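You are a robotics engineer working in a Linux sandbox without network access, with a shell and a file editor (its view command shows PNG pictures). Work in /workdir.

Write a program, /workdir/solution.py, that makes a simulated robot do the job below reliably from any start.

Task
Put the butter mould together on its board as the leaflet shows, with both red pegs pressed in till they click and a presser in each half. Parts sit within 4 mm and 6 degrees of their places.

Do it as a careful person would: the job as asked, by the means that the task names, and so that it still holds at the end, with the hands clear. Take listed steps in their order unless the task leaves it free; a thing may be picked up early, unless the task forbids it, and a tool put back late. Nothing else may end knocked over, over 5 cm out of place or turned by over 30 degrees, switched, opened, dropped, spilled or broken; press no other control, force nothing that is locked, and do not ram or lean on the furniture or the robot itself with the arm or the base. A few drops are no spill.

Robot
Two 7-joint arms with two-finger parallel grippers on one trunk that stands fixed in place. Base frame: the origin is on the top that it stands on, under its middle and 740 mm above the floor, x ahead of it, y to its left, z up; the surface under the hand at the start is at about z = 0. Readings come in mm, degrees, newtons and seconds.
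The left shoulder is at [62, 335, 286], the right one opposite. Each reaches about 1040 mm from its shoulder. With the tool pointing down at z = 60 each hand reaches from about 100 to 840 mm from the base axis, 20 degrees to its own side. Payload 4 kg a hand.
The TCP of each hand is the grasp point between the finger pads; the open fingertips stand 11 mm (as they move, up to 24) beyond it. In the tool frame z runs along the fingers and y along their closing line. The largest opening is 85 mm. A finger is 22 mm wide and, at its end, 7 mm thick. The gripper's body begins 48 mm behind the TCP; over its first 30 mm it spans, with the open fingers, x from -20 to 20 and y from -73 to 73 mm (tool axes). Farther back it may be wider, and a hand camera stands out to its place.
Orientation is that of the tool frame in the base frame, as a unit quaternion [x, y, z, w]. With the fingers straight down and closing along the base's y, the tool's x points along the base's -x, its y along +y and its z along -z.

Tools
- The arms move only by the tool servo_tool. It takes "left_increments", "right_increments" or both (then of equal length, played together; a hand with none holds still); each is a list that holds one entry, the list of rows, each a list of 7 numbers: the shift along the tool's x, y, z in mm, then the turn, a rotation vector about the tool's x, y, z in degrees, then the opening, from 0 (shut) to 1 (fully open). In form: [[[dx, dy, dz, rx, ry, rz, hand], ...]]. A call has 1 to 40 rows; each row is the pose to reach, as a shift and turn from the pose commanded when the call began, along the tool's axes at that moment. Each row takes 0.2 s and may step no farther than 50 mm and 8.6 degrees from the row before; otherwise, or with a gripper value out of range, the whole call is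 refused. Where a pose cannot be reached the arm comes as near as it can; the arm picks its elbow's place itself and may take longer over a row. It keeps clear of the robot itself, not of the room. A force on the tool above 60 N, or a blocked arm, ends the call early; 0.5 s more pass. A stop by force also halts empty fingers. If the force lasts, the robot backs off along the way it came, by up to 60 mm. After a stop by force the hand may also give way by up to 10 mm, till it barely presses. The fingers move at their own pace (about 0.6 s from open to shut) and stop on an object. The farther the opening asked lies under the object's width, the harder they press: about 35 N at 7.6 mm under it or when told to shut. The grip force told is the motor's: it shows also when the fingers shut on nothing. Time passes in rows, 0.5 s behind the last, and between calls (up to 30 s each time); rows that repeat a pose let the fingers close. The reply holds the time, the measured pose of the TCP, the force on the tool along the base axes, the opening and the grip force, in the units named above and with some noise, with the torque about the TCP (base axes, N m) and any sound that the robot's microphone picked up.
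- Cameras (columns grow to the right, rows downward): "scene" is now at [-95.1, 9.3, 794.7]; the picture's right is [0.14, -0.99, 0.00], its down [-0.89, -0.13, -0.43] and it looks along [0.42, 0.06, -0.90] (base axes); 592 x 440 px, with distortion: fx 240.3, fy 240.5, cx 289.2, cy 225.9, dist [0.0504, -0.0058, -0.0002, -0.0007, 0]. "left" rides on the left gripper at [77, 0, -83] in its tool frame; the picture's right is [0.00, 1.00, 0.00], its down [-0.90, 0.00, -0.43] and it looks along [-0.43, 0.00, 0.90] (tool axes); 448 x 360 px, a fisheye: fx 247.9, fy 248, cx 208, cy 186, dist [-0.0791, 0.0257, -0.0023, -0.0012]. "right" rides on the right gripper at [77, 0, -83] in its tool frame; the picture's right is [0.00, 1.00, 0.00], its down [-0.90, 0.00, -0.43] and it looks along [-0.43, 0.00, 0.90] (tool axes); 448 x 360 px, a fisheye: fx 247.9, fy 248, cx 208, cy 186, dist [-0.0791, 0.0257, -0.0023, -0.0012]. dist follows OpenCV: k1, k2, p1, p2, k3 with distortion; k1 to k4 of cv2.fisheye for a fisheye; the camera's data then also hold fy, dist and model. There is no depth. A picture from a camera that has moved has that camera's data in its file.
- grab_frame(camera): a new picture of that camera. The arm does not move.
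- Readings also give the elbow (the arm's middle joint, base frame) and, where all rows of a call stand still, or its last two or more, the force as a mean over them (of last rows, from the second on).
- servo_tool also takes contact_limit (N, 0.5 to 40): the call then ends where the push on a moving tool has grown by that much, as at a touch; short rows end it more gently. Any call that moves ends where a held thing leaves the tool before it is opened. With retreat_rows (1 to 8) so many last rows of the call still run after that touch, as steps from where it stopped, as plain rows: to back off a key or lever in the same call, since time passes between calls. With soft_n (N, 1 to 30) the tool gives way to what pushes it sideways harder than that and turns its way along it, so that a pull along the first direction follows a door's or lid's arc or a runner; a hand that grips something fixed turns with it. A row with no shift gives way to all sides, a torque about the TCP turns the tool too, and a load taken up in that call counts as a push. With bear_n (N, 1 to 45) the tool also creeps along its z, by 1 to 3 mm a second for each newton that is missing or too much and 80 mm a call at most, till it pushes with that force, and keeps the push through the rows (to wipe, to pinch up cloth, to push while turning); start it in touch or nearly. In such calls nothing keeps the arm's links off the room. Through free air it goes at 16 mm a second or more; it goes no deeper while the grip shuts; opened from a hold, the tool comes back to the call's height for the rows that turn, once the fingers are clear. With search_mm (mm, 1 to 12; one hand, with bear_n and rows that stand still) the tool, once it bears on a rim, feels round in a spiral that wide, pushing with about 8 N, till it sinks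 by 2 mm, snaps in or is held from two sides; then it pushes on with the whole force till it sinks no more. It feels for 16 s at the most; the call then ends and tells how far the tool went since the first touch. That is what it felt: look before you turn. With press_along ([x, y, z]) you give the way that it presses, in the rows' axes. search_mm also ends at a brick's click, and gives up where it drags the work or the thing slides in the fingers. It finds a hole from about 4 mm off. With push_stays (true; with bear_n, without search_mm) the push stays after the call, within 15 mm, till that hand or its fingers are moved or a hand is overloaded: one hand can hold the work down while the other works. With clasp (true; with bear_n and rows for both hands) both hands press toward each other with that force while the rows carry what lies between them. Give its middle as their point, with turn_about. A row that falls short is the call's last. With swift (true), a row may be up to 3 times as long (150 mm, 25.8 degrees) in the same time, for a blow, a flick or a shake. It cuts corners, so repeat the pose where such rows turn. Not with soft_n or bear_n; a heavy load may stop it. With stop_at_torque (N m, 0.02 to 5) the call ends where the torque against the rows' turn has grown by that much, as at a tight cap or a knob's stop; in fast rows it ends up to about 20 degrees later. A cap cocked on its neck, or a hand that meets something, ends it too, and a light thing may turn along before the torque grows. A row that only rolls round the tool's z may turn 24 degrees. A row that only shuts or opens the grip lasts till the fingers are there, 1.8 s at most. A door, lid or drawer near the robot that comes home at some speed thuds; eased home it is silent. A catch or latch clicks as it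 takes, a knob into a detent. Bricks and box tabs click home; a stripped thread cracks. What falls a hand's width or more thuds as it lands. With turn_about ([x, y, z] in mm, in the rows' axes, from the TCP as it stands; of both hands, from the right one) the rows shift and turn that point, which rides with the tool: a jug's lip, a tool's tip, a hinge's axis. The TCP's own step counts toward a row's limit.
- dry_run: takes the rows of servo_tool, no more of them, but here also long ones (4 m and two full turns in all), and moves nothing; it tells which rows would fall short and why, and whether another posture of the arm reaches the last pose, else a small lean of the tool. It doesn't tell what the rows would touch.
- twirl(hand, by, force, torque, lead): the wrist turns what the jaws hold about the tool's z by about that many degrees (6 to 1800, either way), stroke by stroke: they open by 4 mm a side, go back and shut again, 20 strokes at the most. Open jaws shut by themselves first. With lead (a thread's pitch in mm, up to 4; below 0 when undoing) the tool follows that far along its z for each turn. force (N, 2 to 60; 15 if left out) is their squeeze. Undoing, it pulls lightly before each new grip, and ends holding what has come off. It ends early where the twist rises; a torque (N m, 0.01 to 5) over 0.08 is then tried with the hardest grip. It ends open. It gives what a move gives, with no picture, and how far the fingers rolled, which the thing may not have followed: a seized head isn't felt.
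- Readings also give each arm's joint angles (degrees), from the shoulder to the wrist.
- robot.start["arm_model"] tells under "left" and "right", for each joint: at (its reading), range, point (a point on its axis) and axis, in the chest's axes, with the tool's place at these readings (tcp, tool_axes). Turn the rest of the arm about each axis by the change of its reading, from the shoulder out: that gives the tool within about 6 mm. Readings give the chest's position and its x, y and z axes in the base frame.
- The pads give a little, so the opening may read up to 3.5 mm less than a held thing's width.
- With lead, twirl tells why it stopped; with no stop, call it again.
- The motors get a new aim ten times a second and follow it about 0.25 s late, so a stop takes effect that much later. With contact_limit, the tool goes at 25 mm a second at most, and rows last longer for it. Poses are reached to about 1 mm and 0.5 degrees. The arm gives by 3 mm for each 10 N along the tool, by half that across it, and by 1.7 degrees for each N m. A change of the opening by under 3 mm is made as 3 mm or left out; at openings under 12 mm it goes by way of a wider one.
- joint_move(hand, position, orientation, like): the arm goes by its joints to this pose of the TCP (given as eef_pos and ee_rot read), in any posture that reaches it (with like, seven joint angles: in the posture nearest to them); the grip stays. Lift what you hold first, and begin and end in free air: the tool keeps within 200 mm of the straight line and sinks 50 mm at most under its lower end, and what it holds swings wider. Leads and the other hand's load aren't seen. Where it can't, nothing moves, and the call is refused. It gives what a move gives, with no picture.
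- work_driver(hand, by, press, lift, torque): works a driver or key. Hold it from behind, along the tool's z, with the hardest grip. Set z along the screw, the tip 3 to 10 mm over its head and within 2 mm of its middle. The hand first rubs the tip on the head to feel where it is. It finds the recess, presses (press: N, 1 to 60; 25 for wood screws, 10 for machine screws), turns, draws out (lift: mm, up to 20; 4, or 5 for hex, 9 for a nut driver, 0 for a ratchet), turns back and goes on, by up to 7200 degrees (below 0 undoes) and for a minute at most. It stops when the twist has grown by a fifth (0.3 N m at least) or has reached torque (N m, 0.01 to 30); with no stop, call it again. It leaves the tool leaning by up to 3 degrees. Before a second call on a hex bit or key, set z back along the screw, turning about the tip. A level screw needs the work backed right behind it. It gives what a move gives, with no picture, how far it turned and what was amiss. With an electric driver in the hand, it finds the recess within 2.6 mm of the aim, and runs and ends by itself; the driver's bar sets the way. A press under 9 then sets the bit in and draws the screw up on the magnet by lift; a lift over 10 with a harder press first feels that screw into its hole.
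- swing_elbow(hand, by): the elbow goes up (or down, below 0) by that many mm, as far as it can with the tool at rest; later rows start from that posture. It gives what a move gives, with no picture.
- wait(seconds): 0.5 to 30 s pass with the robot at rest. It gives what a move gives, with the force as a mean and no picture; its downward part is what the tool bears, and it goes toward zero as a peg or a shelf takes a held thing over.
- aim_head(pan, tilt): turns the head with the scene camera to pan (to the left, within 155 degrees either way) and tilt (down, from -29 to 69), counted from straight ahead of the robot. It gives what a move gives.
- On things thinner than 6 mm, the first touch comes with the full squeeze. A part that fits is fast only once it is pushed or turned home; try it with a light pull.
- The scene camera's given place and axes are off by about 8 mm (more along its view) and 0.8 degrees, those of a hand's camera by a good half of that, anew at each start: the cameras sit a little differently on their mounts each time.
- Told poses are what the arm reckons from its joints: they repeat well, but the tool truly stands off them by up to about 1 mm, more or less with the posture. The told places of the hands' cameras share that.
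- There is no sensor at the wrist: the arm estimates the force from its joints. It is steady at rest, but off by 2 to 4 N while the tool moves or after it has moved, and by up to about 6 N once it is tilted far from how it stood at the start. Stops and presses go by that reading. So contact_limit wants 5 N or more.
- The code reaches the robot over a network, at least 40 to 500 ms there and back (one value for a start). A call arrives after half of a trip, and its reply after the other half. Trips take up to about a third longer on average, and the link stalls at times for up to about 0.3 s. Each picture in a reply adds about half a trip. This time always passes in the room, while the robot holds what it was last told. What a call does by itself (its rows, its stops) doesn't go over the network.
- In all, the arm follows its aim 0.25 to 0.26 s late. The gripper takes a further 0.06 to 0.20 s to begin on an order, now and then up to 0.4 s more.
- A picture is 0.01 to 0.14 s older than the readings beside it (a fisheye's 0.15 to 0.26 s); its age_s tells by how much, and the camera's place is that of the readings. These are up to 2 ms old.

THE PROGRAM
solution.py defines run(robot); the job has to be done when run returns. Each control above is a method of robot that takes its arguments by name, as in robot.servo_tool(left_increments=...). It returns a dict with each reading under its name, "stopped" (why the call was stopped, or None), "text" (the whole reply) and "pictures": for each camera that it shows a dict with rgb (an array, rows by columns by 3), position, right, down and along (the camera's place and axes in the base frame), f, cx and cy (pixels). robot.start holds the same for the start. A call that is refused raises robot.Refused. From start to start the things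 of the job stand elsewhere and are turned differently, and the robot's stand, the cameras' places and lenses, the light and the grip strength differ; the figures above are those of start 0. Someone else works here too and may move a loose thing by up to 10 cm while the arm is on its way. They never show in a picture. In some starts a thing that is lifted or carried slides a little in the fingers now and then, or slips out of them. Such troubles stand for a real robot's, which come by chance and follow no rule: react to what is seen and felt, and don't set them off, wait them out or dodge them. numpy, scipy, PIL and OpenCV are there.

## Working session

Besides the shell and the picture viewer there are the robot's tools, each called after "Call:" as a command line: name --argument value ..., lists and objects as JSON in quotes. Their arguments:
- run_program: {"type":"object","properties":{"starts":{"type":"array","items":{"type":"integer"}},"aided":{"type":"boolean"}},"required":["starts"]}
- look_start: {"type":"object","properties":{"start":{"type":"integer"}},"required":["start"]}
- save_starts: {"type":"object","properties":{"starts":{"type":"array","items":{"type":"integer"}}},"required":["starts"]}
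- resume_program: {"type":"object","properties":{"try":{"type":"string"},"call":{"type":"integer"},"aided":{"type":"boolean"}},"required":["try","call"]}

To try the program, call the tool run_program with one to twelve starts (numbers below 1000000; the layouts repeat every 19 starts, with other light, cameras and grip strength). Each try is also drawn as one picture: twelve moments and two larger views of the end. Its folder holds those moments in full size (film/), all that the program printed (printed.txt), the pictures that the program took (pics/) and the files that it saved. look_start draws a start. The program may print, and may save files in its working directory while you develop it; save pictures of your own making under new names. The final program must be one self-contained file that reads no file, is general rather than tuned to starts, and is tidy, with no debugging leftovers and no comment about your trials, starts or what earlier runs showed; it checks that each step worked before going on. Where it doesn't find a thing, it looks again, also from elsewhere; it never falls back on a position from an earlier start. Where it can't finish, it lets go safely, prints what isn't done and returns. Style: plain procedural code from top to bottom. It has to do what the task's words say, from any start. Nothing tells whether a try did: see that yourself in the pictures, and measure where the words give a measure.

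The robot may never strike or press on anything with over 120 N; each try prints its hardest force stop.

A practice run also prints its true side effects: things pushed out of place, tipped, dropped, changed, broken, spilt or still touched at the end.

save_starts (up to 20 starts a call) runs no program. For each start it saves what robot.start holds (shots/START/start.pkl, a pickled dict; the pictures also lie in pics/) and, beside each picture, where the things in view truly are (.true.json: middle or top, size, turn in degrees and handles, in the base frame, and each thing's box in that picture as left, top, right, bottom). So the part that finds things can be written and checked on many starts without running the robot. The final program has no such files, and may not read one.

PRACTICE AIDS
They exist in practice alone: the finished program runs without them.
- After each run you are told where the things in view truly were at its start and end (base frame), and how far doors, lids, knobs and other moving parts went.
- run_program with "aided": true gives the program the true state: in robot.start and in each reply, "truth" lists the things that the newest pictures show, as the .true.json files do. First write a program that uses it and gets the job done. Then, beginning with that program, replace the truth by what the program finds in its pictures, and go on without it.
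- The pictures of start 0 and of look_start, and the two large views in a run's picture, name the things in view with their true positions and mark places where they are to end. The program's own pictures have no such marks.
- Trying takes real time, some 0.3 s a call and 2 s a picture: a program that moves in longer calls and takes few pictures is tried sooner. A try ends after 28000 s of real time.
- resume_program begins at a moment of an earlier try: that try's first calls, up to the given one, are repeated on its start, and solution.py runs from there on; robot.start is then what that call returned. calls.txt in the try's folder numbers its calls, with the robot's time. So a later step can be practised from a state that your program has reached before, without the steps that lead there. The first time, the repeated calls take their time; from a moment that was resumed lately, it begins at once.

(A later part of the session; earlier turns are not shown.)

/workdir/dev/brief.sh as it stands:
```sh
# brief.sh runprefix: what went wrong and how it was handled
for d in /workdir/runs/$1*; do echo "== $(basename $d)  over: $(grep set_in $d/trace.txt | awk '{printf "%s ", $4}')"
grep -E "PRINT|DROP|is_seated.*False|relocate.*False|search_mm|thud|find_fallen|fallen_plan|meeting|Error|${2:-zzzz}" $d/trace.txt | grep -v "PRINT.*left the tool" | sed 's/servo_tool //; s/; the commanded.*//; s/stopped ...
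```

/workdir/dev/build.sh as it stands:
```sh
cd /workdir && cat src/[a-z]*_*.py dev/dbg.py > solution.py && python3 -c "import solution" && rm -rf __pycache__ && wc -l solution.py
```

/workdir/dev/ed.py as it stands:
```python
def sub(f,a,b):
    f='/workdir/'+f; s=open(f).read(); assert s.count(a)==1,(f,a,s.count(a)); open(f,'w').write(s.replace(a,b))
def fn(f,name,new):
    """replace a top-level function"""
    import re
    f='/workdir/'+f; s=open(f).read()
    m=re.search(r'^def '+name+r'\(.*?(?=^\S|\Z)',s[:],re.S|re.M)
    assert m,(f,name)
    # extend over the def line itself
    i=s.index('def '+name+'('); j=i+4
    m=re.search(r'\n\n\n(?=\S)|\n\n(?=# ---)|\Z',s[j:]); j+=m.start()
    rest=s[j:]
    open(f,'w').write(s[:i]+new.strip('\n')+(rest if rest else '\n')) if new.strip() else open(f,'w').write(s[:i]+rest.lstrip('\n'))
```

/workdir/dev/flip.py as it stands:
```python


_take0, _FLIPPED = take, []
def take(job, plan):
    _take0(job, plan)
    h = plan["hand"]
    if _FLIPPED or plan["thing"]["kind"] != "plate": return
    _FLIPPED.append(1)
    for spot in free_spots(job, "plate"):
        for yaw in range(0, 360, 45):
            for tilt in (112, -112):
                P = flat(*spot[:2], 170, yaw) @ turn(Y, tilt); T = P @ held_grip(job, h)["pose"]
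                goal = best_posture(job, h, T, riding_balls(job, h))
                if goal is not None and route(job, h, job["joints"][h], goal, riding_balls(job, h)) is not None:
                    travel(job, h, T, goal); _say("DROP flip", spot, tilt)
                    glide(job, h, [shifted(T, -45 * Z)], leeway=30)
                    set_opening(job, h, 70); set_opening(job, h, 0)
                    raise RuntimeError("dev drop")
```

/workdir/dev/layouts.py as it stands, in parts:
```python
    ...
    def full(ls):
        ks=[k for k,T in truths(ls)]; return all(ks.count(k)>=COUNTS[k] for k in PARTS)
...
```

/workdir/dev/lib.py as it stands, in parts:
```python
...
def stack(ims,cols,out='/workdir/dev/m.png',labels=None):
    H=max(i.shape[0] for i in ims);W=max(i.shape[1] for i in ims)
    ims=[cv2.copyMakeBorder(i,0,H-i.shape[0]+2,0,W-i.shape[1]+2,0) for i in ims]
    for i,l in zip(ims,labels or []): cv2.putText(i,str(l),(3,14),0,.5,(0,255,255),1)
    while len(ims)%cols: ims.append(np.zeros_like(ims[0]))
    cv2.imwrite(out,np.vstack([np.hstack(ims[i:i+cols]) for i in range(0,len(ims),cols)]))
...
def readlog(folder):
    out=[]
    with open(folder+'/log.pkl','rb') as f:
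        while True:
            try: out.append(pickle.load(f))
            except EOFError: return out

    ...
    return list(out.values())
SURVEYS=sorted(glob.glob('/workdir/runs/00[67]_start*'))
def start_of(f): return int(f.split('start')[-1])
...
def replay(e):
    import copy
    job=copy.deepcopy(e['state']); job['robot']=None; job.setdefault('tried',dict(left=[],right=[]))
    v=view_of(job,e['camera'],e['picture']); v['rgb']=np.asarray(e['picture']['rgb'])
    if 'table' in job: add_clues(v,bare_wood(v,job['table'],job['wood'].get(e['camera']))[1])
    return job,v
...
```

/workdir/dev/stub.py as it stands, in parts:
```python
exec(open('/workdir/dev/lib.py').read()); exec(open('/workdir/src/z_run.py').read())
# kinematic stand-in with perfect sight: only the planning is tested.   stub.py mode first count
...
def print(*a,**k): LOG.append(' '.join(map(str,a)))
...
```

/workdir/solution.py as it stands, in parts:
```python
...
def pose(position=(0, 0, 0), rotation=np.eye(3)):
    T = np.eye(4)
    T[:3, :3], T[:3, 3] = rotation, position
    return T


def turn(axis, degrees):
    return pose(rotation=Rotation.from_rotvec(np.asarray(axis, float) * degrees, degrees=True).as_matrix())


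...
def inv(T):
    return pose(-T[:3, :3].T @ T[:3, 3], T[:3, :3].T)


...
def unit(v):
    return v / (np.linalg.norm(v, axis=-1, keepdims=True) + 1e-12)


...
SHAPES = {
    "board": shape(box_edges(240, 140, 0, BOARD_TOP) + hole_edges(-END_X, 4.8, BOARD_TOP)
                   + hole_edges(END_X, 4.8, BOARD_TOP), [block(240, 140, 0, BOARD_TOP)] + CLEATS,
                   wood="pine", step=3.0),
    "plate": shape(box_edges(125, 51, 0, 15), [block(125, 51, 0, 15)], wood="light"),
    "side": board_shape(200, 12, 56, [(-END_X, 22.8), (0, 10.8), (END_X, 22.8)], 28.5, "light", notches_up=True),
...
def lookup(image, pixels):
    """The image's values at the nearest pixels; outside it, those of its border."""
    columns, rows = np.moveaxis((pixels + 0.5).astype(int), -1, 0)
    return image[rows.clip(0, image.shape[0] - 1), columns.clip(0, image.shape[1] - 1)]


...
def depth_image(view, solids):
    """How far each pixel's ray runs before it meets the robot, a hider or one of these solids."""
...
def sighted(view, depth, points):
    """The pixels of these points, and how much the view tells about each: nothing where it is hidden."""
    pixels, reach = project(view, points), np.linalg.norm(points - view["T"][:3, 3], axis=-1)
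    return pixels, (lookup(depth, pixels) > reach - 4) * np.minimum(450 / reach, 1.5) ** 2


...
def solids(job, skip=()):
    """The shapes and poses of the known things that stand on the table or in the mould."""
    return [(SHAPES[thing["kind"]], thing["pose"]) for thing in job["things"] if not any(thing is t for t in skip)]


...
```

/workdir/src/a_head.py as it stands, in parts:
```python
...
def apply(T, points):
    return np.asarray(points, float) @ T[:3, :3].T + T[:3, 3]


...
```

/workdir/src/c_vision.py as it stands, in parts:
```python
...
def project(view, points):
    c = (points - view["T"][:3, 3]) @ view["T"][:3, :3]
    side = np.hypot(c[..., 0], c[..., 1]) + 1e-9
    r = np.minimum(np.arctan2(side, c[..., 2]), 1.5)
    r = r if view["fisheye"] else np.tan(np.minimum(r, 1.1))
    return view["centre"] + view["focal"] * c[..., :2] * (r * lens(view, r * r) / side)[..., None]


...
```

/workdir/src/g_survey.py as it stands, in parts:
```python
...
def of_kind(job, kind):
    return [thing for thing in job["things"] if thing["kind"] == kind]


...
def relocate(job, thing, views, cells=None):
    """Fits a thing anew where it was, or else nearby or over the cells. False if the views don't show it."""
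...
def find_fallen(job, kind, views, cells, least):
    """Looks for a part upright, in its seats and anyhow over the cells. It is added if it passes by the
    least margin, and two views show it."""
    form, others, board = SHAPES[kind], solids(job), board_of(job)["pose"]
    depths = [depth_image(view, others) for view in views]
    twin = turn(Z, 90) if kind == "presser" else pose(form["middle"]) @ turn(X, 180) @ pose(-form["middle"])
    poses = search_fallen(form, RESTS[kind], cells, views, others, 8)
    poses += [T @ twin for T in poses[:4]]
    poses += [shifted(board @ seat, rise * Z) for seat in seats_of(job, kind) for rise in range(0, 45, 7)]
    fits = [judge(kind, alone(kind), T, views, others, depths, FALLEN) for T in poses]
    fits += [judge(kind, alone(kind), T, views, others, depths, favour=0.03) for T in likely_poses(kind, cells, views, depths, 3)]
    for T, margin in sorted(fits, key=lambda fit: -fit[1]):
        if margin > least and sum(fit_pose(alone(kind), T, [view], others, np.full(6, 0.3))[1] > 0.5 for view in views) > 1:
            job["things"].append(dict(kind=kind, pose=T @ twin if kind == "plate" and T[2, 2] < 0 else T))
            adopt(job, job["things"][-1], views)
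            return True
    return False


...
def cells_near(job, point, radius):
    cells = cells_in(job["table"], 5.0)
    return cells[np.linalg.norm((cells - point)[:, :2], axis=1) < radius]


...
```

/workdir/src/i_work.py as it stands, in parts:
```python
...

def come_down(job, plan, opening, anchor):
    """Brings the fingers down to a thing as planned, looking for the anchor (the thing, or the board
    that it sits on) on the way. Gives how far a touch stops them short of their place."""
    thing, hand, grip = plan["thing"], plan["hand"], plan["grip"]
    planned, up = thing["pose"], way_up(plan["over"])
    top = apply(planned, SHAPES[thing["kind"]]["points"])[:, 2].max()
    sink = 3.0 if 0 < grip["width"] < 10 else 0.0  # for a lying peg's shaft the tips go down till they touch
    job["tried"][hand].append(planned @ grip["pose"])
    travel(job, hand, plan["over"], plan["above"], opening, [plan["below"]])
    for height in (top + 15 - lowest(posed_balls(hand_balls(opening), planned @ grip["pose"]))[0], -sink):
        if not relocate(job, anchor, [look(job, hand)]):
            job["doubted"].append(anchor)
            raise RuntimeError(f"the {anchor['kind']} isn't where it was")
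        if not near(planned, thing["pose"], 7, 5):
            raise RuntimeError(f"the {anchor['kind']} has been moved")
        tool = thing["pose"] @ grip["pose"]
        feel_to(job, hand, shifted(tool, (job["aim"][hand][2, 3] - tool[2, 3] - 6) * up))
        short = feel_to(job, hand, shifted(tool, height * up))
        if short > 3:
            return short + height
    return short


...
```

Call:
run_program --starts '[12,13,7]' --aided true

```text
start 12: the program ran to its end; ended at 629 s after 338 calls; force stops 0; side effects: none; picture: runs/023_start12/film.png
truly, at the start (base frame, mm): mould board middle [196.0, 135.0, 14.0], turned -115.0 degrees; carved plate middle [425.0, 59.0, 8.0], turned -25.0 degrees; long side board middle [379.0, -251.0, 36.0], turned -85.0 degrees; thick end board middle [430.0, 261.0, 28.0], turned 66.0 degrees; butter presser middle [379.0, -532.0, 34.0], turned 129.0 degrees; long side board middle [430.0, -246.0, 36.0], turned -85.0 degrees; thick end board middle [370.0, 363.0, 28.0], turned 20.0 degrees; butter presser middle [109.0, -189.0, 34.0], turned -168.0 degrees; thin divider middle [327.0, -256.0, 28.0], turned -85.0 degrees; locking peg middle [231.0, -435.0, 50.0], turned -72.0 degrees; locking peg middle [278.0, -420.0, 50.0], turned -72.0 degrees; cream crock middle [620.0, -520.0, 59.0], turned -90.0 degrees; leaflet middle [635.0, -98.0, 133.0], turned -86.0 degrees; peg block middle [255.0, -428.0, 23.0], turned -72.0 degrees; draining rack middle [379.0, -251.0, 10.0], turned -85.0 degrees; butter crock middle [620.0, 320.0, 59.0], turned -90.0 degrees
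truly, at the end (base frame, mm): mould board middle [196.0, 135.0, 14.0], turned -115.0 degrees; long side board middle [225.0, 122.0, 48.0], turned 65.0 degrees; thick end board middle [164.0, 67.0, 48.0], turned -25.0 degrees; butter presser middle [180.0, 103.0, 69.0], turned -115.0 degrees; long side board middle [167.0, 149.0, 48.0], turned 65.0 degrees; thick end board middle [227.0, 203.0, 48.0], turned -25.0 degrees; butter presser middle [210.0, 167.0, 69.0], turned 65.0 degrees; thin divider middle [196.0, 136.0, 55.0], turned 155.0 degrees; locking peg middle [227.0, 204.0, 53.0], turned 20.0 degrees; locking peg middle [165.0, 67.0, 53.0], turned 21.0 degrees; peg block middle [255.0, -428.0, 23.0], turned -72.0 degrees; draining rack middle [378.0, -251.0, 10.0], turned -85.0 degrees; butter crock middle [620.0, 320.0, 59.0], turned -90.0 degrees; cream crock middle [620.0, -520.0, 59.0], turned -90.0 degrees
The mould is together.

start 13: the program ran to its end; ended at 573 s after 325 calls; force stops 0; side effects: none; picture: runs/023_start13/film.png
truly, at the start (base frame, mm): mould board middle [223.0, -43.0, 14.0], turned -86.0 degrees; carved plate middle [309.0, 206.0, 8.0], turned -131.0 degrees; long side board middle [271.0, -409.0, 36.0], turned -72.0 degrees; thick end board middle [29.0, 160.0, 28.0], turned 166.0 degrees; butter presser middle [257.0, -590.0, 34.0], turned -87.0 degrees; long side board middle [321.0, -393.0, 36.0], turned -72.0 degrees; thick end board middle [151.0, 253.0, 28.0], turned -92.0 degrees; butter presser middle [185.0, -225.0, 34.0], turned -147.0 degrees; thin divider middle [222.0, -425.0, 28.0], turned -72.0 degrees; locking peg middle [70.0, -579.0, 50.0], turned -73.0 degrees; cream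 crock middle [520.0, -620.0, 59.0], turned -90.0 degrees; leaflet middle [518.0, -175.0, 133.0], turned -87.0 degrees; butter crock middle [520.0, 220.0, 59.0], turned -90.0 degrees; draining rack middle [271.0, -409.0, 10.0], turned -72.0 degrees
truly, at the end (base frame, mm): mould board middle [223.0, -43.0, 14.0], turned -86.0 degrees; carved plate middle [223.0, -43.0, 28.0], turned -86.0 degrees; long side board middle [191.0, -44.0, 48.0], turned 94.0 degrees; thick end board middle [228.0, -117.0, 48.0], turned -176.0 degrees; butter presser middle [221.0, -7.0, 69.0], turned 94.0 degrees; long side board middle [255.0, -40.0, 48.0], turned 94.0 degrees; thick end board middle [218.0, 33.0, 48.0], turned 4.0 degrees; butter presser middle [225.0, -77.0, 69.0], turned -86.0 degrees; thin divider middle [223.0, -42.0, 55.0], turned 4.0 degrees; locking peg middle [228.0, -117.0, 53.0], turned 80.0 degrees; locking peg middle [218.0, 32.0, 53.0], turned 79.0 degrees; leaflet middle [518.0, -175.0, 133.0], turned -87.0 degrees; butter crock middle [520.0, 220.0, 59.0], turned -90.0 degrees; draining rack middle [271.0, -409.0, 10.0], turned -72.0 degrees
The mould is together.

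start 7: the program ran to its end; ended at 624 s after 340 calls; force stops 0; side effects: none; picture: runs/023_start7/film.png
truly, at the start (base frame, mm): mould board middle [222.0, 1.0, 14.0], turned -75.0 degrees; carved plate middle [391.0, 0.0, 8.0], turned 118.0 degrees; long side board middle [320.0, -304.0, 36.0], turned -59.0 degrees; thick end board middle [307.0, 192.0, 28.0], turned -145.0 degrees; butter presser middle [231.0, -616.0, 34.0], turned -89.0 degrees; long side board middle [365.0, -277.0, 36.0], turned -59.0 degrees; thick end board middle [319.0, 315.0, 28.0], turned 75.0 degrees; butter presser middle [422.0, -476.0, 34.0], turned 65.0 degrees; thin divider middle [275.0, -330.0, 28.0], turned -59.0 degrees; locking peg middle [201.0, -493.0, 50.0], turned -65.0 degrees; locking peg middle [246.0, -472.0, 50.0], turned -65.0 degrees; cream crock middle [570.0, -570.0, 59.0], turned -90.0 degrees; leaflet middle [601.0, -166.0, 133.0], turned -92.0 degrees; draining rack middle [320.0, -304.0, 10.0], turned -59.0 degrees; peg block middle [223.0, -483.0, 23.0], turned -65.0 degrees; butter crock middle [570.0, 270.0, 59.0], turned -90.0 degrees
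truly, at the end (base frame, mm): mould board middle [222.0, 1.0, 14.0], turned -75.0 degrees; long side board middle [191.0, -8.0, 48.0], turned -75.0 degrees; thick end board middle [241.0, -72.0, 48.0], turned -165.0 degrees; butter presser middle [213.0, 34.0, 69.0], turned 105.0 degrees; long side board middle [253.0, 9.0, 48.0], turned -75.0 degrees; thick end board middle [203.0, 73.0, 48.0], turned 15.0 degrees; butter presser middle [231.0, -33.0, 69.0], turned 104.0 degrees; thin divider middle [222.0, 0.0, 55.0], turned 15.0 degrees; locking peg middle [202.0, 73.0, 53.0], turned 63.0 degrees; locking peg middle [241.0, -72.0, 53.0], turned 3.0 degrees; butter crock middle [570.0, 270.0, 59.0], turned -90.0 degrees; draining rack middle [319.0, -304.0, 10.0], turned -59.0 degrees; leaflet middle [601.0, -166.0, 133.0], turned -92.0 degrees
The mould is together.
```

```bash
cd /workdir; sh dev/brief.sh 023; cat >> dev/flip.py <<'EOF'
_sg = seating_grips
def seating_grips(kind):
    return [g for g in _sg(kind) if _FLIPPED or kind != "plate" or g["cost"] > 25]
_ff = find_fallen
def find_fallen(job, kind, *a):
    r = _ff(job, kind, *a)
    if r and kind == "plate" and STOP: raise TimeoutError("dev stop")
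    return r
EOF
sed -i 's/(112, -112)/(115, -115)/; s/\*spot\[:2\], 170/*spot[:2], 175/' dev/flip.py
sed -i 's/^    for spot in free_spots/    for spot in free_spots/; s/^_sg = /    raise TimeoutError("no flip")\n_sg = /' dev/flip.py
sh dev/build.sh; cat dev/flip.py >> solution.py; echo "STOP = True" >> solution.py
```

```text
== 023_start12  over: 0.3 0.2 -0.1 -0.2 0.2 0.2 -3.6 -3.2 1.4 -0.4 
[338] PRINT The mould is together.
== 023_start13  over: -0.2 -0.5 0.7 0.8 0.7 0.0 -1.6 -2.6 0.7 0.4 
[325] PRINT The mould is together.
== 023_start7  over: 0.3 0.7 0.5 0.8 -0.3 -1.5 -0.2 -0.9 0.6 0.2 
[340] PRINT The mould is together.
2011 solution.py
```

Call:
run_program --starts '[12,7,4]' --aided true

```text
start 12: the program ran to its end; ended at 187 s after 80 calls; force stops 0; side effects: none; picture: runs/024_start12/film.png
truly, at the start (base frame, mm): mould board middle [196.0, 135.0, 14.0], turned -115.0 degrees; carved plate middle [425.0, 59.0, 8.0], turned -25.0 degrees; long side board middle [379.0, -251.0, 36.0], turned -85.0 degrees; thick end board middle [430.0, 261.0, 28.0], turned 66.0 degrees; butter presser middle [379.0, -532.0, 34.0], turned 129.0 degrees; long side board middle [430.0, -246.0, 36.0], turned -85.0 degrees; thick end board middle [370.0, 363.0, 28.0], turned 20.0 degrees; butter presser middle [109.0, -189.0, 34.0], turned -168.0 degrees; thin divider middle [327.0, -256.0, 28.0], turned -85.0 degrees; locking peg middle [231.0, -435.0, 50.0], turned -72.0 degrees; locking peg middle [278.0, -420.0, 50.0], turned -72.0 degrees; cream crock middle [620.0, -520.0, 59.0], turned -90.0 degrees; leaflet middle [635.0, -98.0, 133.0], turned -86.0 degrees; peg block middle [255.0, -428.0, 23.0], turned -72.0 degrees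; draining rack middle [379.0, -251.0, 10.0], turned -85.0 degrees; butter crock middle [620.0, 320.0, 59.0], turned -90.0 degrees
truly, at the end (base frame, mm): mould board middle [196.0, 135.0, 14.0], turned -115.0 degrees; carved plate middle [324.0, -56.0, 8.0], turned 87.0 degrees; long side board middle [379.0, -251.0, 36.0], turned -85.0 degrees; thick end board middle [430.0, 261.0, 28.0], turned 66.0 degrees; long side board middle [430.0, -246.0, 36.0], turned -85.0 degrees; thick end board middle [370.0, 363.0, 28.0], turned 20.0 degrees; butter presser middle [109.0, -189.0, 34.0], turned -168.0 degrees; thin divider middle [327.0, -256.0, 28.0], turned -85.0 degrees; locking peg middle [231.0, -435.0, 50.0], turned -72.0 degrees; locking peg middle [278.0, -420.0, 50.0], turned -72.0 degrees; butter crock middle [620.0, 320.0, 59.0], turned -90.0 degrees; leaflet middle [635.0, -98.0, 133.0], turned -86.0 degrees; draining rack middle [379.0, -251.0, 10.0], turned -85.0 degrees
Trouble: dev drop.
Giving up: dev stop.
Not done: plate, side, side, end, end, divider, peg, peg, presser, presser

start 7: the program ran to its end; ended at 161 s after 78 calls; force stops 0; side effects: none; picture: runs/024_start7/film.png
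truly, at the start (base frame, mm): mould board middle [222.0, 1.0, 14.0], turned -75.0 degrees; carved plate middle [391.0, 0.0, 8.0], turned 118.0 degrees; long side board middle [320.0, -304.0, 36.0], turned -59.0 degrees; thick end board middle [307.0, 192.0, 28.0], turned -145.0 degrees; butter presser middle [231.0, -616.0, 34.0], turned -89.0 degrees; long side board middle [365.0, -277.0, 36.0], turned -59.0 degrees; thick end board middle [319.0, 315.0, 28.0], turned 75.0 degrees; butter presser middle [422.0, -476.0, 34.0], turned 65.0 degrees; thin divider middle [275.0, -330.0, 28.0], turned -59.0 degrees; locking peg middle [201.0, -493.0, 50.0], turned -65.0 degrees; locking peg middle [246.0, -472.0, 50.0], turned -65.0 degrees; cream crock middle [570.0, -570.0, 59.0], turned -90.0 degrees; leaflet middle [601.0, -166.0, 133.0], turned -92.0 degrees; draining rack middle [320.0, -304.0, 10.0], turned -59.0 degrees; peg block middle [223.0, -483.0, 23.0], turned -65.0 degrees; butter crock middle [570.0, 270.0, 59.0], turned -90.0 degrees
truly, at the end (base frame, mm): mould board middle [222.0, 1.0, 14.0], turned -75.0 degrees; carved plate middle [326.0, 75.0, 19.0], turned 170.0 degrees; long side board middle [320.0, -304.0, 36.0], turned -59.0 degrees; thick end board middle [307.0, 192.0, 28.0], turned -145.0 degrees; butter presser middle [231.0, -616.0, 34.0], turned -89.0 degrees; long side board middle [365.0, -277.0, 36.0], turned -59.0 degrees; thick end board middle [319.0, 315.0, 28.0], turned 75.0 degrees; butter presser middle [422.0, -476.0, 34.0], turned 65.0 degrees; thin divider middle [275.0, -330.0, 28.0], turned -59.0 degrees; locking peg middle [201.0, -493.0, 50.0], turned -65.0 degrees; locking peg middle [246.0, -472.0, 50.0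], turned -65.0 degrees; draining rack middle [320.0, -304.0, 10.0], turned -59.0 degrees; butter crock middle [570.0, 270.0, 59.0], turned -90.0 degrees; peg block middle [223.0, -483.0, 23.0], turned -65.0 degrees; leaflet middle [601.0, -166.0, 133.0], turned -92.0 degrees
Trouble: dev drop.
Giving up: dev stop.
Not done: plate, side, side, end, end, divider, peg, peg, presser, presser

start 4: the program ran to its end; ended at 155 s after 71 calls; force stops 0; side effects: none; picture: runs/024_start4/film.png
truly, at the start (base frame, mm): mould board middle [206.0, 155.0, 14.0], turned -80.0 degrees; carved plate middle [352.0, -31.0, 8.0], turned 101.0 degrees; long side board middle [205.0, -192.0, 36.0], turned -88.0 degrees; thick end board middle [334.0, 238.0, 28.0], turned -97.0 degrees; butter presser middle [315.0, -529.0, 34.0], turned 174.0 degrees; long side board middle [257.0, -190.0, 36.0], turned -88.0 degrees; thick end board middle [309.0, 432.0, 28.0], turned -44.0 degrees; butter presser middle [421.0, -296.0, 34.0], turned 120.0 degrees; thin divider middle [153.0, -194.0, 28.0], turned -88.0 degrees; locking peg middle [302.0, -431.0, 50.0], turned -63.0 degrees; locking peg middle [347.0, -409.0, 50.0], turned -63.0 degrees; leaflet middle [571.0, -23.0, 133.0], turned -92.0 degrees; cream crock middle [570.0, -470.0, 59.0], turned -90.0 degrees; peg block middle [324.0, -420.0, 23.0], turned -63.0 degrees; butter crock middle [570.0, 370.0, 59.0], turned -90.0 degrees
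truly, at the end (base frame, mm): mould board middle [206.0, 155.0, 14.0], turned -80.0 degrees; carved plate middle [350.0, -31.0, 8.0], turned 104.0 degrees; long side board middle [205.0, -192.0, 36.0], turned -88.0 degrees; thick end board middle [334.0, 238.0, 28.0], turned -97.0 degrees; butter presser middle [315.0, -529.0, 34.0], turned 174.0 degrees; long side board middle [257.0, -190.0, 36.0], turned -88.0 degrees; thick end board middle [309.0, 432.0, 28.0], turned -44.0 degrees; butter presser middle [421.0, -296.0, 34.0], turned 120.0 degrees; thin divider middle [153.0, -194.0, 28.0], turned -88.0 degrees; locking peg middle [302.0, -431.0, 50.0], turned -63.0 degrees; locking peg middle [347.0, -409.0, 50.0], turned -63.0 degrees; peg block middle [324.0, -420.0, 23.0], turned -63.0 degrees; leaflet middle [571.0, -23.0, 133.0], turned -92.0 degrees; draining rack middle [205.0, -192.0, 10.0], turned -88.0 degrees; cream crock middle [570.0, -470.0, 59.0], turned -90.0 degrees
Trouble: the left arm didn't get there (stopped in row 5 (left hand): the held thing left the tool; the commanded pose is now the measured one).
Giving up: dev stop.
Not done: plate, side, side, end, end, divider, peg, peg, presser, presser
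```

```bash
cd /workdir; grep -h find_fallen runs/024*/trace.txt; cat > dev/t37.py <<'EOF'
exec(open('/workdir/dev/lib.py').read())
ims=[];lab=[]
def rect(v,T,z):
    g=np.dstack([*np.meshgrid(np.arange(-70,70,.5),np.arange(-32,32,.5)),np.full((128,280),z)])
    return cv2.remap(np.ascontiguousarray(v['rgb'][...,::-1]),project(v,apply(T,g)).astype(np.float32),None,cv2.INTER_CUBIC)
for run in ('024_start12','024_start7','024_start4'):
    L=readlog('/workdir/runs/'+run)
    e=[e for e in L if 'come_down' in e['stack']][0]; job,v=replay(e); th=of_kind(job,'plate')[0]; relocate(job,th,[v]); ims.append(rect(v,th['pose'],15)); lab.append(run)
    vs=[replay(e) for e in L[-4:]]; job=vs[-1][0]; views=[v for j,v in vs]
    tp=[t for t in L[-1]['truth']+L[-2]['truth'] if 'plate' in t['name']][0]; print(tp)
    find_fallen(job,'plate',views,cells_near(job,np.array(tp['centre']),100),0); th=of_kind(job,'plate')[0]
    for v in views: ims.append(rect(v,th['pose'],15)); lab.append('')
stack(ims,5,labels=lab)
EOF
python3 dev/t37.py
```

```text
[80] find_fallen plate True [0.94, 0.94, 0.93, 0.93]  [324.  -56.1   8.   -0.    0.    1. ]  (7.9s)
    if not missing(job, kind) or find_fallen(job, kind, views, cells, -0.03 * min(count, 3)):
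  File "solution.py", line 2037, in find_fallen
[71] find_fallen plate True [0.94, 0.94, 0.94, 0.93]  [350.  -31.1   8.4  -0.   -0.    1. ]  (7.8s)
    if not missing(job, kind) or find_fallen(job, kind, views, cells, -0.03 * min(count, 3)):
  File "solution.py", line 2037, in find_fallen
[78] find_fallen plate True [0.94, 0.94, 0.94, 0.94]  [325.8  75.6  19.2  -0.2  -0.1   1. ]  (7.9s)
    if not missing(job, kind) or find_fallen(job, kind, views, cells, -0.03 * min(count, 3)):
  File "solution.py", line 2037, in find_fallen
{'name': 'carved plate', 'centre': [324.0, -56.0, 8.0], 'size': [125.0, 51.0, 15.0], 'yaw': 87.0, 'tilt': 180, 'foot_top_z': [0.0, 15.0]}
{'name': 'carved plate', 'centre': [326.0, 75.0, 19.0], 'size': [125.0, 51.0, 15.0], 'yaw': 170.0, 'tilt': 170, 'foot_top_z': [0.0, 38.0]}
{'name': 'carved plate', 'centre': [350.0, -31.0, 8.0], 'size': [125.0, 51.0, 15.0], 'yaw': 104.0, 'tilt': 0, 'foot_top_z': [0.0, 15.0]}
```

View /workdir/dev/m.png

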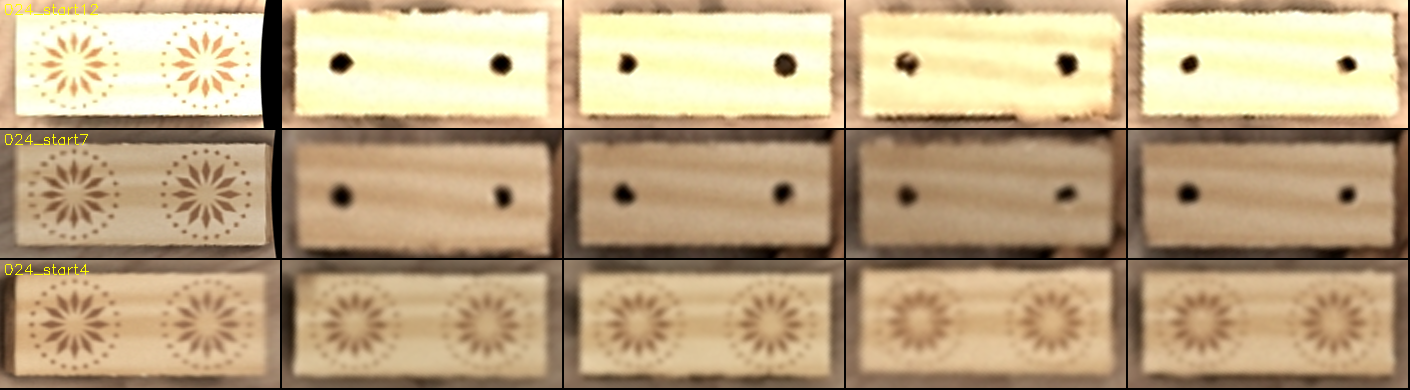

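```bash
cd /workdir; cat > /tmp/e1.py <<'EOF'
exec(open('/workdir/dev/ed.py').read())
sub('src/g_survey.py','''def find_fallen(job''','''def shows_wrong_face(T, views, depths):
    """Whether the plate lies the other way up than its pose says: its underside has two dark holes."""
    votes = 0.0
    for view, depth in zip(views, depths):
        facing = unit(apply(inv(T), view["T"][:3, 3]))[2]
        points = apply(T, [[(x, y, 15.0 * (facing > 0)) for y in (0, -11, 11)] for x in (-40, 40)])
        pixels, weight = sighted(view, depth, points)
        light = lookup(view["tint"][..., 0], pixels)
        votes += facing ** 3 * weight.min(1) @ np.clip(light[:, 1:].min(1) - light[:, 0] - 0.45, -0.4, 0.4)
    return votes > 0


def find_fallen(job''')
sub('src/g_survey.py','''            job["things"].append(dict(kind=kind, pose=T @ twin if kind == "plate" and T[2, 2] < 0 else T))
''','''            wrong = kind == "plate" and shows_wrong_face(T, views, depths)
            job["things"].append(dict(kind=kind, pose=T @ twin if wrong else T))
''')
EOF
python3 /tmp/e1.py; cat > dev/t37.py <<'EOF'
exec(open('/workdir/dev/lib.py').read())
for run in ('024_start12','024_start7','024_start4'):
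    L=readlog('/workdir/runs/'+run)
    vs=[replay(e) for e in L[-4:]]; job=vs[-1][0]; views=[v for j,v in vs]
    tp=[t for t in L[-1]['truth']+L[-2]['truth'] if 'plate' in t['name']][0]
    depths=[depth_image(v,solids(job)) for v in views]
    find_fallen(job,'plate',views,cells_near(job,np.array(tp['centre']),100),0); T=of_kind(job,'plate')[0]['pose']
    m=SHAPES['plate']['middle']; tw=pose(m)@turn(X,180)@pose(-m)
    print(tp['tilt'],T[2,:3],[(bool(shows_wrong_face(T,[v],[d])),bool(shows_wrong_face(T@tw,[v],[d]))) for v,d in zip(views,depths)])
EOF
python3 dev/t37.py; sh dev/build.sh; cat dev/flip.py >> solution.py; echo "STOP = False" >> solution.py
```

```text
180 [-0. -0. -1.] [(False, True), (False, True), (False, True), (False, True)]
170 [ 0.16 -0.13 -0.98] [(False, True), (False, True), (False, True), (False, True)]
0 [-0.01 -0.    1.  ] [(False, True), (False, True), (False, True), (False, True)]
2024 solution.py
```

Call:
run_program --starts '[7,12,15]' --aided true

```text
start 7: the program ran to its end; ended at 732 s after 401 calls; force stops 0; side effects: none; picture: runs/025_start7/film.png
truly, at the start (base frame, mm): mould board middle [222.0, 1.0, 14.0], turned -75.0 degrees; carved plate middle [391.0, 0.0, 8.0], turned 118.0 degrees; long side board middle [320.0, -304.0, 36.0], turned -59.0 degrees; thick end board middle [307.0, 192.0, 28.0], turned -145.0 degrees; butter presser middle [231.0, -616.0, 34.0], turned -89.0 degrees; long side board middle [365.0, -277.0, 36.0], turned -59.0 degrees; thick end board middle [319.0, 315.0, 28.0], turned 75.0 degrees; butter presser middle [422.0, -476.0, 34.0], turned 65.0 degrees; thin divider middle [275.0, -330.0, 28.0], turned -59.0 degrees; locking peg middle [201.0,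 -493.0, 50.0], turned -65.0 degrees; locking peg middle [246.0, -472.0, 50.0], turned -65.0 degrees; cream crock middle [570.0, -570.0, 59.0], turned -90.0 degrees; leaflet middle [601.0, -166.0, 133.0], turned -92.0 degrees; draining rack middle [320.0, -304.0, 10.0], turned -59.0 degrees; peg block middle [223.0, -483.0, 23.0], turned -65.0 degrees; butter crock middle [570.0, 270.0, 59.0], turned -90.0 degrees
truly, at the end (base frame, mm): mould board middle [222.0, 1.0, 14.0], turned -75.0 degrees; long side board middle [190.0, -8.0, 48.0], turned -75.0 degrees; thick end board middle [241.0, -72.0, 48.0], turned -165.0 degrees; butter presser middle [212.0, 35.0, 69.0], turned 105.0 degrees; long side board middle [252.0, 9.0, 48.0], turned -75.0 degrees; thick end board middle [202.0, 74.0, 48.0], turned -165.0 degrees; butter presser middle [230.0, -33.0, 69.0], turned 105.0 degrees; thin divider middle [222.0, 1.0, 55.0], turned 15.0 degrees; locking peg middle [202.0, 73.0, 54.0], turned 64.0 degrees; locking peg middle [241.0, -72.0, 53.0], turned 7.0 degrees; butter crock middle [570.0, 270.0, 59.0], turned -90.0 degrees; draining rack middle [320.0, -304.0, 10.0], turned -59.0 degrees; leaflet middle [601.0, -166.0, 133.0], turned -92.0 degrees
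Trouble: dev drop.
The mould is together.

start 12: the program ran to its end; ended at 868 s after 452 calls; force stops 0; side effects: none; picture: runs/025_start12/film.png
truly, at the start (base frame, mm): mould board middle [196.0, 135.0, 14.0], turned -115.0 degrees; carved plate middle [425.0, 59.0, 8.0], turned -25.0 degrees; long side board middle [379.0, -251.0, 36.0], turned -85.0 degrees; thick end board middle [430.0, 261.0, 28.0], turned 66.0 degrees; butter presser middle [379.0, -532.0, 34.0], turned 129.0 degrees; long side board middle [430.0, -246.0, 36.0], turned -85.0 degrees; thick end board middle [370.0, 363.0, 28.0], turned 20.0 degrees; butter presser middle [109.0, -189.0, 34.0], turned -168.0 degrees; thin divider middle [327.0, -256.0, 28.0], turned -85.0 degrees; locking peg middle [231.0, -435.0, 50.0], turned -72.0 degrees; locking peg middle [278.0, -420.0, 50.0], turned -72.0 degrees; cream crock middle [620.0, -520.0, 59.0], turned -90.0 degrees; leaflet middle [635.0, -98.0, 133.0], turned -86.0 degrees; peg block middle [255.0, -428.0, 23.0], turned -72.0 degrees; draining rack middle [379.0, -251.0, 10.0], turned -85.0 degrees; butter crock middle [620.0, 320.0, 59.0], turned -90.0 degrees
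truly, at the end (base frame, mm): mould board middle [196.0, 135.0, 14.0], turned -115.0 degrees; long side board middle [225.0, 123.0, 48.0], turned 65.0 degrees; thick end board middle [165.0, 67.0, 48.0], turned -25.0 degrees; butter presser middle [182.0, 104.0, 69.0], turned -114.0 degrees; long side board middle [167.0, 149.0, 48.0], turned -115.0 degrees; thick end board middle [227.0, 204.0, 48.0], turned -25.0 degrees; butter presser middle [211.0, 167.0, 69.0], turned 66.0 degrees; thin divider middle [196.0, 136.0, 55.0], turned 156.0 degrees; locking peg middle [227.0, 204.0, 53.0], turned 20.0 degrees; locking peg middle [165.0, 67.0, 53.0], turned 21.0 degrees; peg block middle [255.0, -428.0, 23.0], turned -72.0 degrees; draining rack middle [379.0, -251.0, 10.0], turned -85.0 degrees; butter crock middle [620.0, 320.0, 59.0], turned -90.0 degrees; cream crock middle [620.0, -520.0, 59.0], turned -90.0 degrees
Trouble: dev drop.
Trouble: the side isn't seen in its seat.
The mould is together.

start 15: the program ran to its end; ended at 1040 s after 565 calls; force stops 0; side effects: none; picture: runs/025_start15/film.png
truly, at the start (base frame, mm): mould board middle [245.0, 247.0, 14.0], turned -87.0 degrees; carved plate middle [310.0, 489.0, 8.0], turned -126.0 degrees; long side board middle [184.0, -3.0, 36.0], turned -79.0 degrees; butter presser middle [141.0, -222.0, 34.0], turned 51.0 degrees; long side board middle [235.0, 8.0, 36.0], turned -79.0 degrees; thick end board middle [175.0, 604.0, 28.0], turned -61.0 degrees; butter presser middle [461.0, -237.0, 34.0], turned -70.0 degrees; thin divider middle [133.0, -13.0, 28.0], turned -79.0 degrees; locking peg middle [293.0, -207.0, 50.0], turned -61.0 degrees; locking peg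 middle [337.0, -182.0, 50.0], turned -61.0 degrees; butter crock middle [570.0, 570.0, 59.0], turned -90.0 degrees; cream crock middle [570.0, -270.0, 59.0], turned -90.0 degrees; peg block middle [315.0, -195.0, 23.0], turned -61.0 degrees; leaflet middle [587.0, 266.0, 133.0], turned -89.0 degrees
truly, at the end (base frame, mm): mould board middle [245.0, 247.0, 14.0], turned -87.0 degrees; long side board middle [277.0, 248.0, 48.0], turned -87.0 degrees; thick end board middle [248.0, 172.0, 48.0], turned 3.0 degrees; butter presser middle [243.0, 280.0, 69.0], turned -88.0 degrees; long side board middle [212.0, 245.0, 48.0], turned -87.0 degrees; thick end board middle [241.0, 322.0, 48.0], turned -177.0 degrees; butter presser middle [247.0, 213.0, 69.0], turned -87.0 degrees; thin divider middle [245.0, 247.0, 55.0], turned 2.0 degrees; locking peg middle [241.0, 322.0, 53.0], turned 70.0 degrees; locking peg middle [248.0, 173.0, 53.0], turned -31.0 degrees; draining rack middle [181.0, -4.0, 10.0], turned -79.0 degrees; leaflet middle [587.0, 266.0, 133.0], turned -89.0 degrees; peg block middle [315.0, -195.0, 23.0], turned -61.0 degrees; butter crock middle [570.0, 570.0, 59.0], turned -90.0 degrees
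Trouble: dev drop.
Trouble: the left arm didn't get there (stopped in row 9 (left hand): the held thing left the tool; the commanded pose is now the measured one).
Trouble: the left arm didn't get there (stopped in row 4 (left hand): the held thing left the tool; the commanded pose is now the measured one).
Trouble: the divider has been moved.
Trouble: the peg isn't seen in its seat.
Trouble: the left arm didn't get there (stopped in row 4 (left hand): the held thing left the tool; the commanded pose is now the measured one).
The mould is together.
```

```bash
cd /workdir; sh dev/brief.sh 025 zzzz 170
```

```text
== 025_start12  over: -0.2 0.4 3.1 0.7 -0.2 0.3 -0.2 -2.8 -3.2 0.9 0.4 
[58] DROP flip [325.2  -9.3   0. ] -115
[61] PRINT Trouble: dev drop.
[82] find_fallen plate True [0.94, 0.93, 0.93, 0.93]  [289.4 -60.5   7.3  -0.   -0.   -1. ]  (8.5s)
[82] fallen_plan plate left tilt 0 cost 102 w51 at [-45.    0.   -8.6] (3.6s)
[99] meeting [424.6   5.4 207.6  -7.5  93.7] left at [-44.7  -0.5  -8.5] z [-0.1 -1.  -0.1] right at [ 0.   0.  23.1] z [0.1 1.  0.1] (0.1s)
[189] is_seated side False q[0.7, 0.8] [-2.9 -0.1  3.6 -0.1  2.   0.2] (0.1s)
[189] PRINT Trouble: the side isn't seen in its seat.
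[207] is_seated side False q[0.78, 0.82, 0.85, 0.83, 0.66, 0.85] [ 3.  -0.1  3.2  0.  -1.7  0.1] (0.3s)
[207] find_fallen side True []  [167.9 150.8  50.7   0.   -0.    1. ]  (10.2s)
[452] PRINT The mould is together.
== 025_start15  over: -0.1 -0.6 -0.7 0.1 -0.3 0.2 -3.6 -2.2 1.1 -1.0 
[54] DROP flip [344.2  51.    0. ] -115
[57] PRINT Trouble: dev drop.
[77] find_fallen plate True [0.94, 0.85, 0.85, 0.84]  [306.1   4.8  10.1  -0.   -0.   -1. ]  (8.5s)
[77] fallen_plan plate left tilt 0 cost 100 w51 at [44.8  0.  -6.6] (2.6s)
[90] meeting [395.4   6.4 257.7   7.2  93.5] left at [44.8  0.8 -6.8] z [ 0.1 -1.  -0.1] right at [ 0.   0.  23.1] z [-0.1  1.   0.1] (0.3s)
[189] left {} STOP: slip r9;  pos [284.3 497.  183.3] F [-2.2 -1.6 -1.5] w 0.0 ['heard: thud']
[206] find_fallen end True [0.9, 0.86, 0.82, 0.81]  [303.7 462.4  10.8   0.    1.   -0. ]  (9.4s)
[228] fallen_plan end left tilt 14 cost 92 w56 at [48.1 12.7 28. ] (1.3s)
[239] meeting [306.2  17.1 152.1  17.2  44.7] left at [48.6 13.2 28.8] z [ 0.1 -0.7 -0.7] right at [ 0.   0.  52.9] z [-0.1  0.7 -0.7] (0.0s)
[286] left {} STOP: slip r4;  pos [210.5  55.7 174.8] F [-1.7 -2.2 -1.7] w 0.0 ['heard: thud']
[307] find_fallen divider True [0.86, 0.82, 0.8, 0.79]  [188.8  68.4  16.3  -0.2   1.    0.1]  (8.8s)
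[307] fallen_plan divider left tilt 5 cost 92 w41 at [-49.8  18.8  20.5] (1.1s)
[315] PRINT Trouble: the divider has been moved.
[316] fallen_plan divider left tilt 0 cost 95 w41 at [-49.   15.4  20.5] (1.1s)
[329] meeting [354.2   8.8 158.8 -13.9  44.4] left at [-49.9  18.8  19.7] z [-0.1 -0.7 -0.7] right at [ 0.   0.  41.2] z [ 0.1  0.7 -0.7] (0.0s)
[390] is_seated peg False q[0.43, 0.48] [-0.2  0.4  0.1 -0.6  0.  -0. ] (0.0s)
[390] PRINT Trouble: the peg isn't seen in its seat.
[408] find_fallen peg True [0.89, 0.78, 0.78, 0.75]  [247.5 173.7  83.2  -0.   -0.    1. ] seated (6.8s)
[519] find_fallen presser True [0.86, 0.86, 0.85, 0.85]  [ 150.3 -227.3   34.2    0.    -0.     1. ]  (7.9s)
[565] PRINT The mould is together.
== 025_start7  over: 0.1 0.5 0.9 -0.2 0.0 -0.9 -2.4 -0.2 0.3 0.1 
[57] DROP flip [385. -15.   0.] -115
[60] PRINT Trouble: dev drop.
[84] find_fallen plate True [0.93, 0.92, 0.92, 0.92]  [344.8  34.2  16.5  -0.    0.4  -0.9]  (8.9s)
[84] fallen_plan plate right tilt 24 cost 117 w51 at [-45.1   0.  -10.1] (3.3s)
[99] meeting [422.9  -4.7 220.5   9.4  85.6] right at [-45.7   0.5  -9.6] z [-0.1  1.   0.1] left at [ 0.   0.  23.1] z [ 0.1 -1.  -0.1] (0.0s)
[401] PRINT The mould is together.
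```

```bash
cd /workdir; sed -n '/^\[17[0-9]\] look_at/,/^\[189\] PRINT/p' runs/025_start12/trace.txt | grep -v "pic " | cut -c1-170; sed -n '/^\[37[5-9]\] look_at/,/^\[430\]/p' runs/025_start15/trace.txt | grep -v "pic \|relocate\|is_seated.*True" | cut -c1-170 | head -40
```

```text
[170] look_at_load w12.0 [ 17.6   0.2 -50.1   0.3  -0.   -0. ] q[0.78, 0.76, 0.77] (1.3s)
[175] look_at_load w12.0 [ 17.7   0.3 -49.9   0.3  -0.    0.1] q[0.65, 0.66, 0.69] (1.0s)
[175] relocate board True [195.6 135.8   0.9  65.2   0. ] q[0.88] (0.2s)
[175]    off [ 0.1  0.9 73.8  0.  -0.1  0. ]
[177] look_at_load w12.0 [ 17.6   0.2 -49.9   0.2   0.    0.1] q[0.72, 0.72, 0.8] (1.3s)
[177] relocate board True [195.7 135.4   0.9  65.3   0. ] q[0.89] (0.1s)
[177]    off [-0.5 -0.6 14.3 -0.  -0.1 -0.1]
[179] look_at_load w12.0 [ 17.6   0.2 -49.9   0.3   0.    0.1] q[0.73, 0.73, 0.77] (1.1s)
[179] relocate board True [195.6 135.7   1.   65.3   0. ] q[0.9] (0.1s)
[179]    off [-0.1  0.1 23.3  0.  -0.1 -0.1]
[180] servo_tool right {'contact_limit': 7.0} STOP: stopped in row 12 (right hand): the force on the tool change pos [174.6 165.9  74.3] F [-1.2 -0.2  0.1] w 12.0 []
[181] servo_tool right {'bear_n': 13} STOP:  pos [174.5 166.   74.3] F [-1.4 -3.8 13.6] w 12.0 []
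[182] press_down eased: z 74.3 F [-0.9 -1.5  7.8] (7.7s)
[183] servo_tool right {'bear_n': 10} STOP:  pos [173.9 165.2  74.1] F [0.2 1.6 8.2] w 12.0 []
[184] press_down eased: z 74.4 F [0.3 1.5 4. ] (8.1s)
[185] servo_tool right {'bear_n': 10} STOP:  pos [174.3 166.1  74.2] F [-1.5 -3.6  8.9] w 12.0 []
[186] press_down eased: z 74.2 F [-1.2 -2.1  5.6] (9.2s)
[186] set_in over 3.1 (30.3s)
[189] relocate board True [195.8 135.7   0.5  65.2   0. ] q[0.88] (0.1s)
[189] is_seated side False q[0.7, 0.8] [-2.9 -0.1  3.6 -0.1  2.   0.2] (0.1s)
[189] PRINT Trouble: the side isn't seen in its seat.
[376] look_at_load w18.2 [ -0.2  -0.  -95.    0.1  -0.1   0. ] q[0.83, 0.83, 0.84] (1.1s)
[376]    off [-0.5 -0.  13.6  0.3 -0.1  0.2]
[378] look_at_load w18.2 [ -0.1  -0.1 -95.    0.   -0.1   0. ] q[0.87, 0.88, 0.9] (1.1s)
[378]    off [ 0.3  0.7 75.7  0.2 -0.1 -0.3]
[379] servo_tool right {'contact_limit': 7.0} STOP: stopped in row 16 (right hand): the force on the tool change pos [248.7 172.3 141.6] F [1.1 0.2 0.8] w 18.2 []
[380] servo_tool right {'bear_n': 13} STOP:  pos [248.7 172.8 134.7] F [ 0.6 -2.2 12.8] w 18.2 []
[381] press_down eased: z 134.7 F [ 1.1 -0.9  7.1] (8.9s)
[382] servo_tool right {'bear_n': 20} STOP:  pos [250.3 174.9 132.2] F [ 1.5 -2.7 19.1] w 18.2 []
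[383] servo_tool right {'bear_n': 25} STOP:  pos [250.8 174.9 119.6] F [ 1.7 -2.3 20.6] w 17.5 []
[384] servo_tool right {'bear_n': 25} STOP:  pos [250.7 174.7 108. ] F [ 1.1 -1.3 19. ] w 17.2 []
[385] servo_tool right {'bear_n': 30} STOP:  pos [250.  174.   99.1] F [ 0.7 -6.6 31. ] w 19.5 []
[386] press_down eased: z 99.1 F [ 1.6 -2.  18.8] (29.6s)
[386] set_in over -3.6 (47.3s)
[390] is_seated peg False q[0.43, 0.48] [-0.2  0.4  0.1 -0.6  0.  -0. ] (0.0s)
[390] PRINT Trouble: the peg isn't seen in its seat.
[408] find_fallen peg True [0.89, 0.78, 0.78, 0.75]  [247.5 173.7  83.2  -0.   -0.    1. ] seated (6.8s)
[419] servo_tool left {'contact_limit': 8.0} STOP: stopped in row 2 (left hand): the force on the tool changed  pos [247.6 173.1 151.2] F [-1.3 -3.7 -0.9] w 0.0 []
[420] servo_tool left {'bear_n': 20} STOP:  pos [248.  172.3 137.3] F [-2.6 -2.4 12. ] w 0.0 []
[421] servo_tool left {'bear_n': 26} STOP:  pos [247.7 172.4 120.8] F [-4.1  0.1 24. ] w 0.0 ['heard: snap']
[422] press_down eased: z 121.0 F [-2.1 -1.5  9.9] (14.8s)
[423] direct_plan peg right tilt 14 cost 21 w18.0 at [ 1.5  2.5 96.5] (4.4s)
[436] look_at_load w18.2 [ 20.7   0.4 -94.2   7.7 -12.5 -59.6] q[0.77, 0.78, 0.77] (0.8s)
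[445] look_at_load w18.2 [ 21.   -0.  -94.    7.4 -12.6 -59.7] q[0.84, 0.83, 0.84] (0.9s)
[445]    off [ 0.4 -1.9 34.8 -0.1 -0.4 -0.1]
[447] look_at_load w18.2 [ 21.   -0.1 -94.    7.4 -12.7 -59.7] q[0.87, 0.87, 0.86] (0.8s)
[447]    off [-1.2 -0.3 14.3 -0.2  0.2 -0.2]
[449] look_at_load w18.2 [ 21.   -0.1 -94.    7.4 -12.7 -59.7] q[0.82, 0.82, 0.83] (0.9s)
[449]    off [ 0.2  0.4 75.3  0.3 -0.   0.3]
[450] servo_tool right {'contact_limit': 7.0} STOP: stopped in row 19 (right hand): the force on the tool change pos [238.8 320.5 136.7] F [-0.3 -2.   0.7] w 18.2 []
[451] servo_tool right {'bear_n': 13} STOP:  pos [238.9 321.6 135.3] F [ 0.2 -3.6 13.5] w 18.2 []
[452] press_down eased: z 135.2 F [ 0.7 -2.5  8.4] (9.1s)
[453] servo_tool right {'bear_n': 20} STOP:  pos [238.9 320.7 107.6] F [ 0.  -2.1  9.9] w 18.2 []
[454] servo_tool right {'bear_n': 25} STOP:  pos [239.1 321.  101.5] F [-1.5 -9.3 24.4] w 18.2 ['heard: snap']
[455] press_down eased: z 101.5 F [-0.7 -6.2 17.8] (16.6s)
[455] set_in over -2.2 (34.4s)
[459] direct_plan presser left tilt 14 cost 17 w24.0 at [ 2.9 -0.  72.7] (0.3s)
[459] direct_plan presser right tilt 0 cost 3 w24.0 at [ 0.   0.  70.8] (0.1s)
[470] look_at_load w24.1 [ -0.7  -0.3 -70.9  -0.1   0.   -0.1] q[0.74, 0.74, 0.75] (0.8s)
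[473] look_at_load w24.1 [ -0.7  -0.2 -70.8  -0.1   0.1  -0.2] q[0.77, 0.77, 0.8] (0.9s)
[473]    off [-0.8  0.1 33.1  0.   0.1 -0.1]
```

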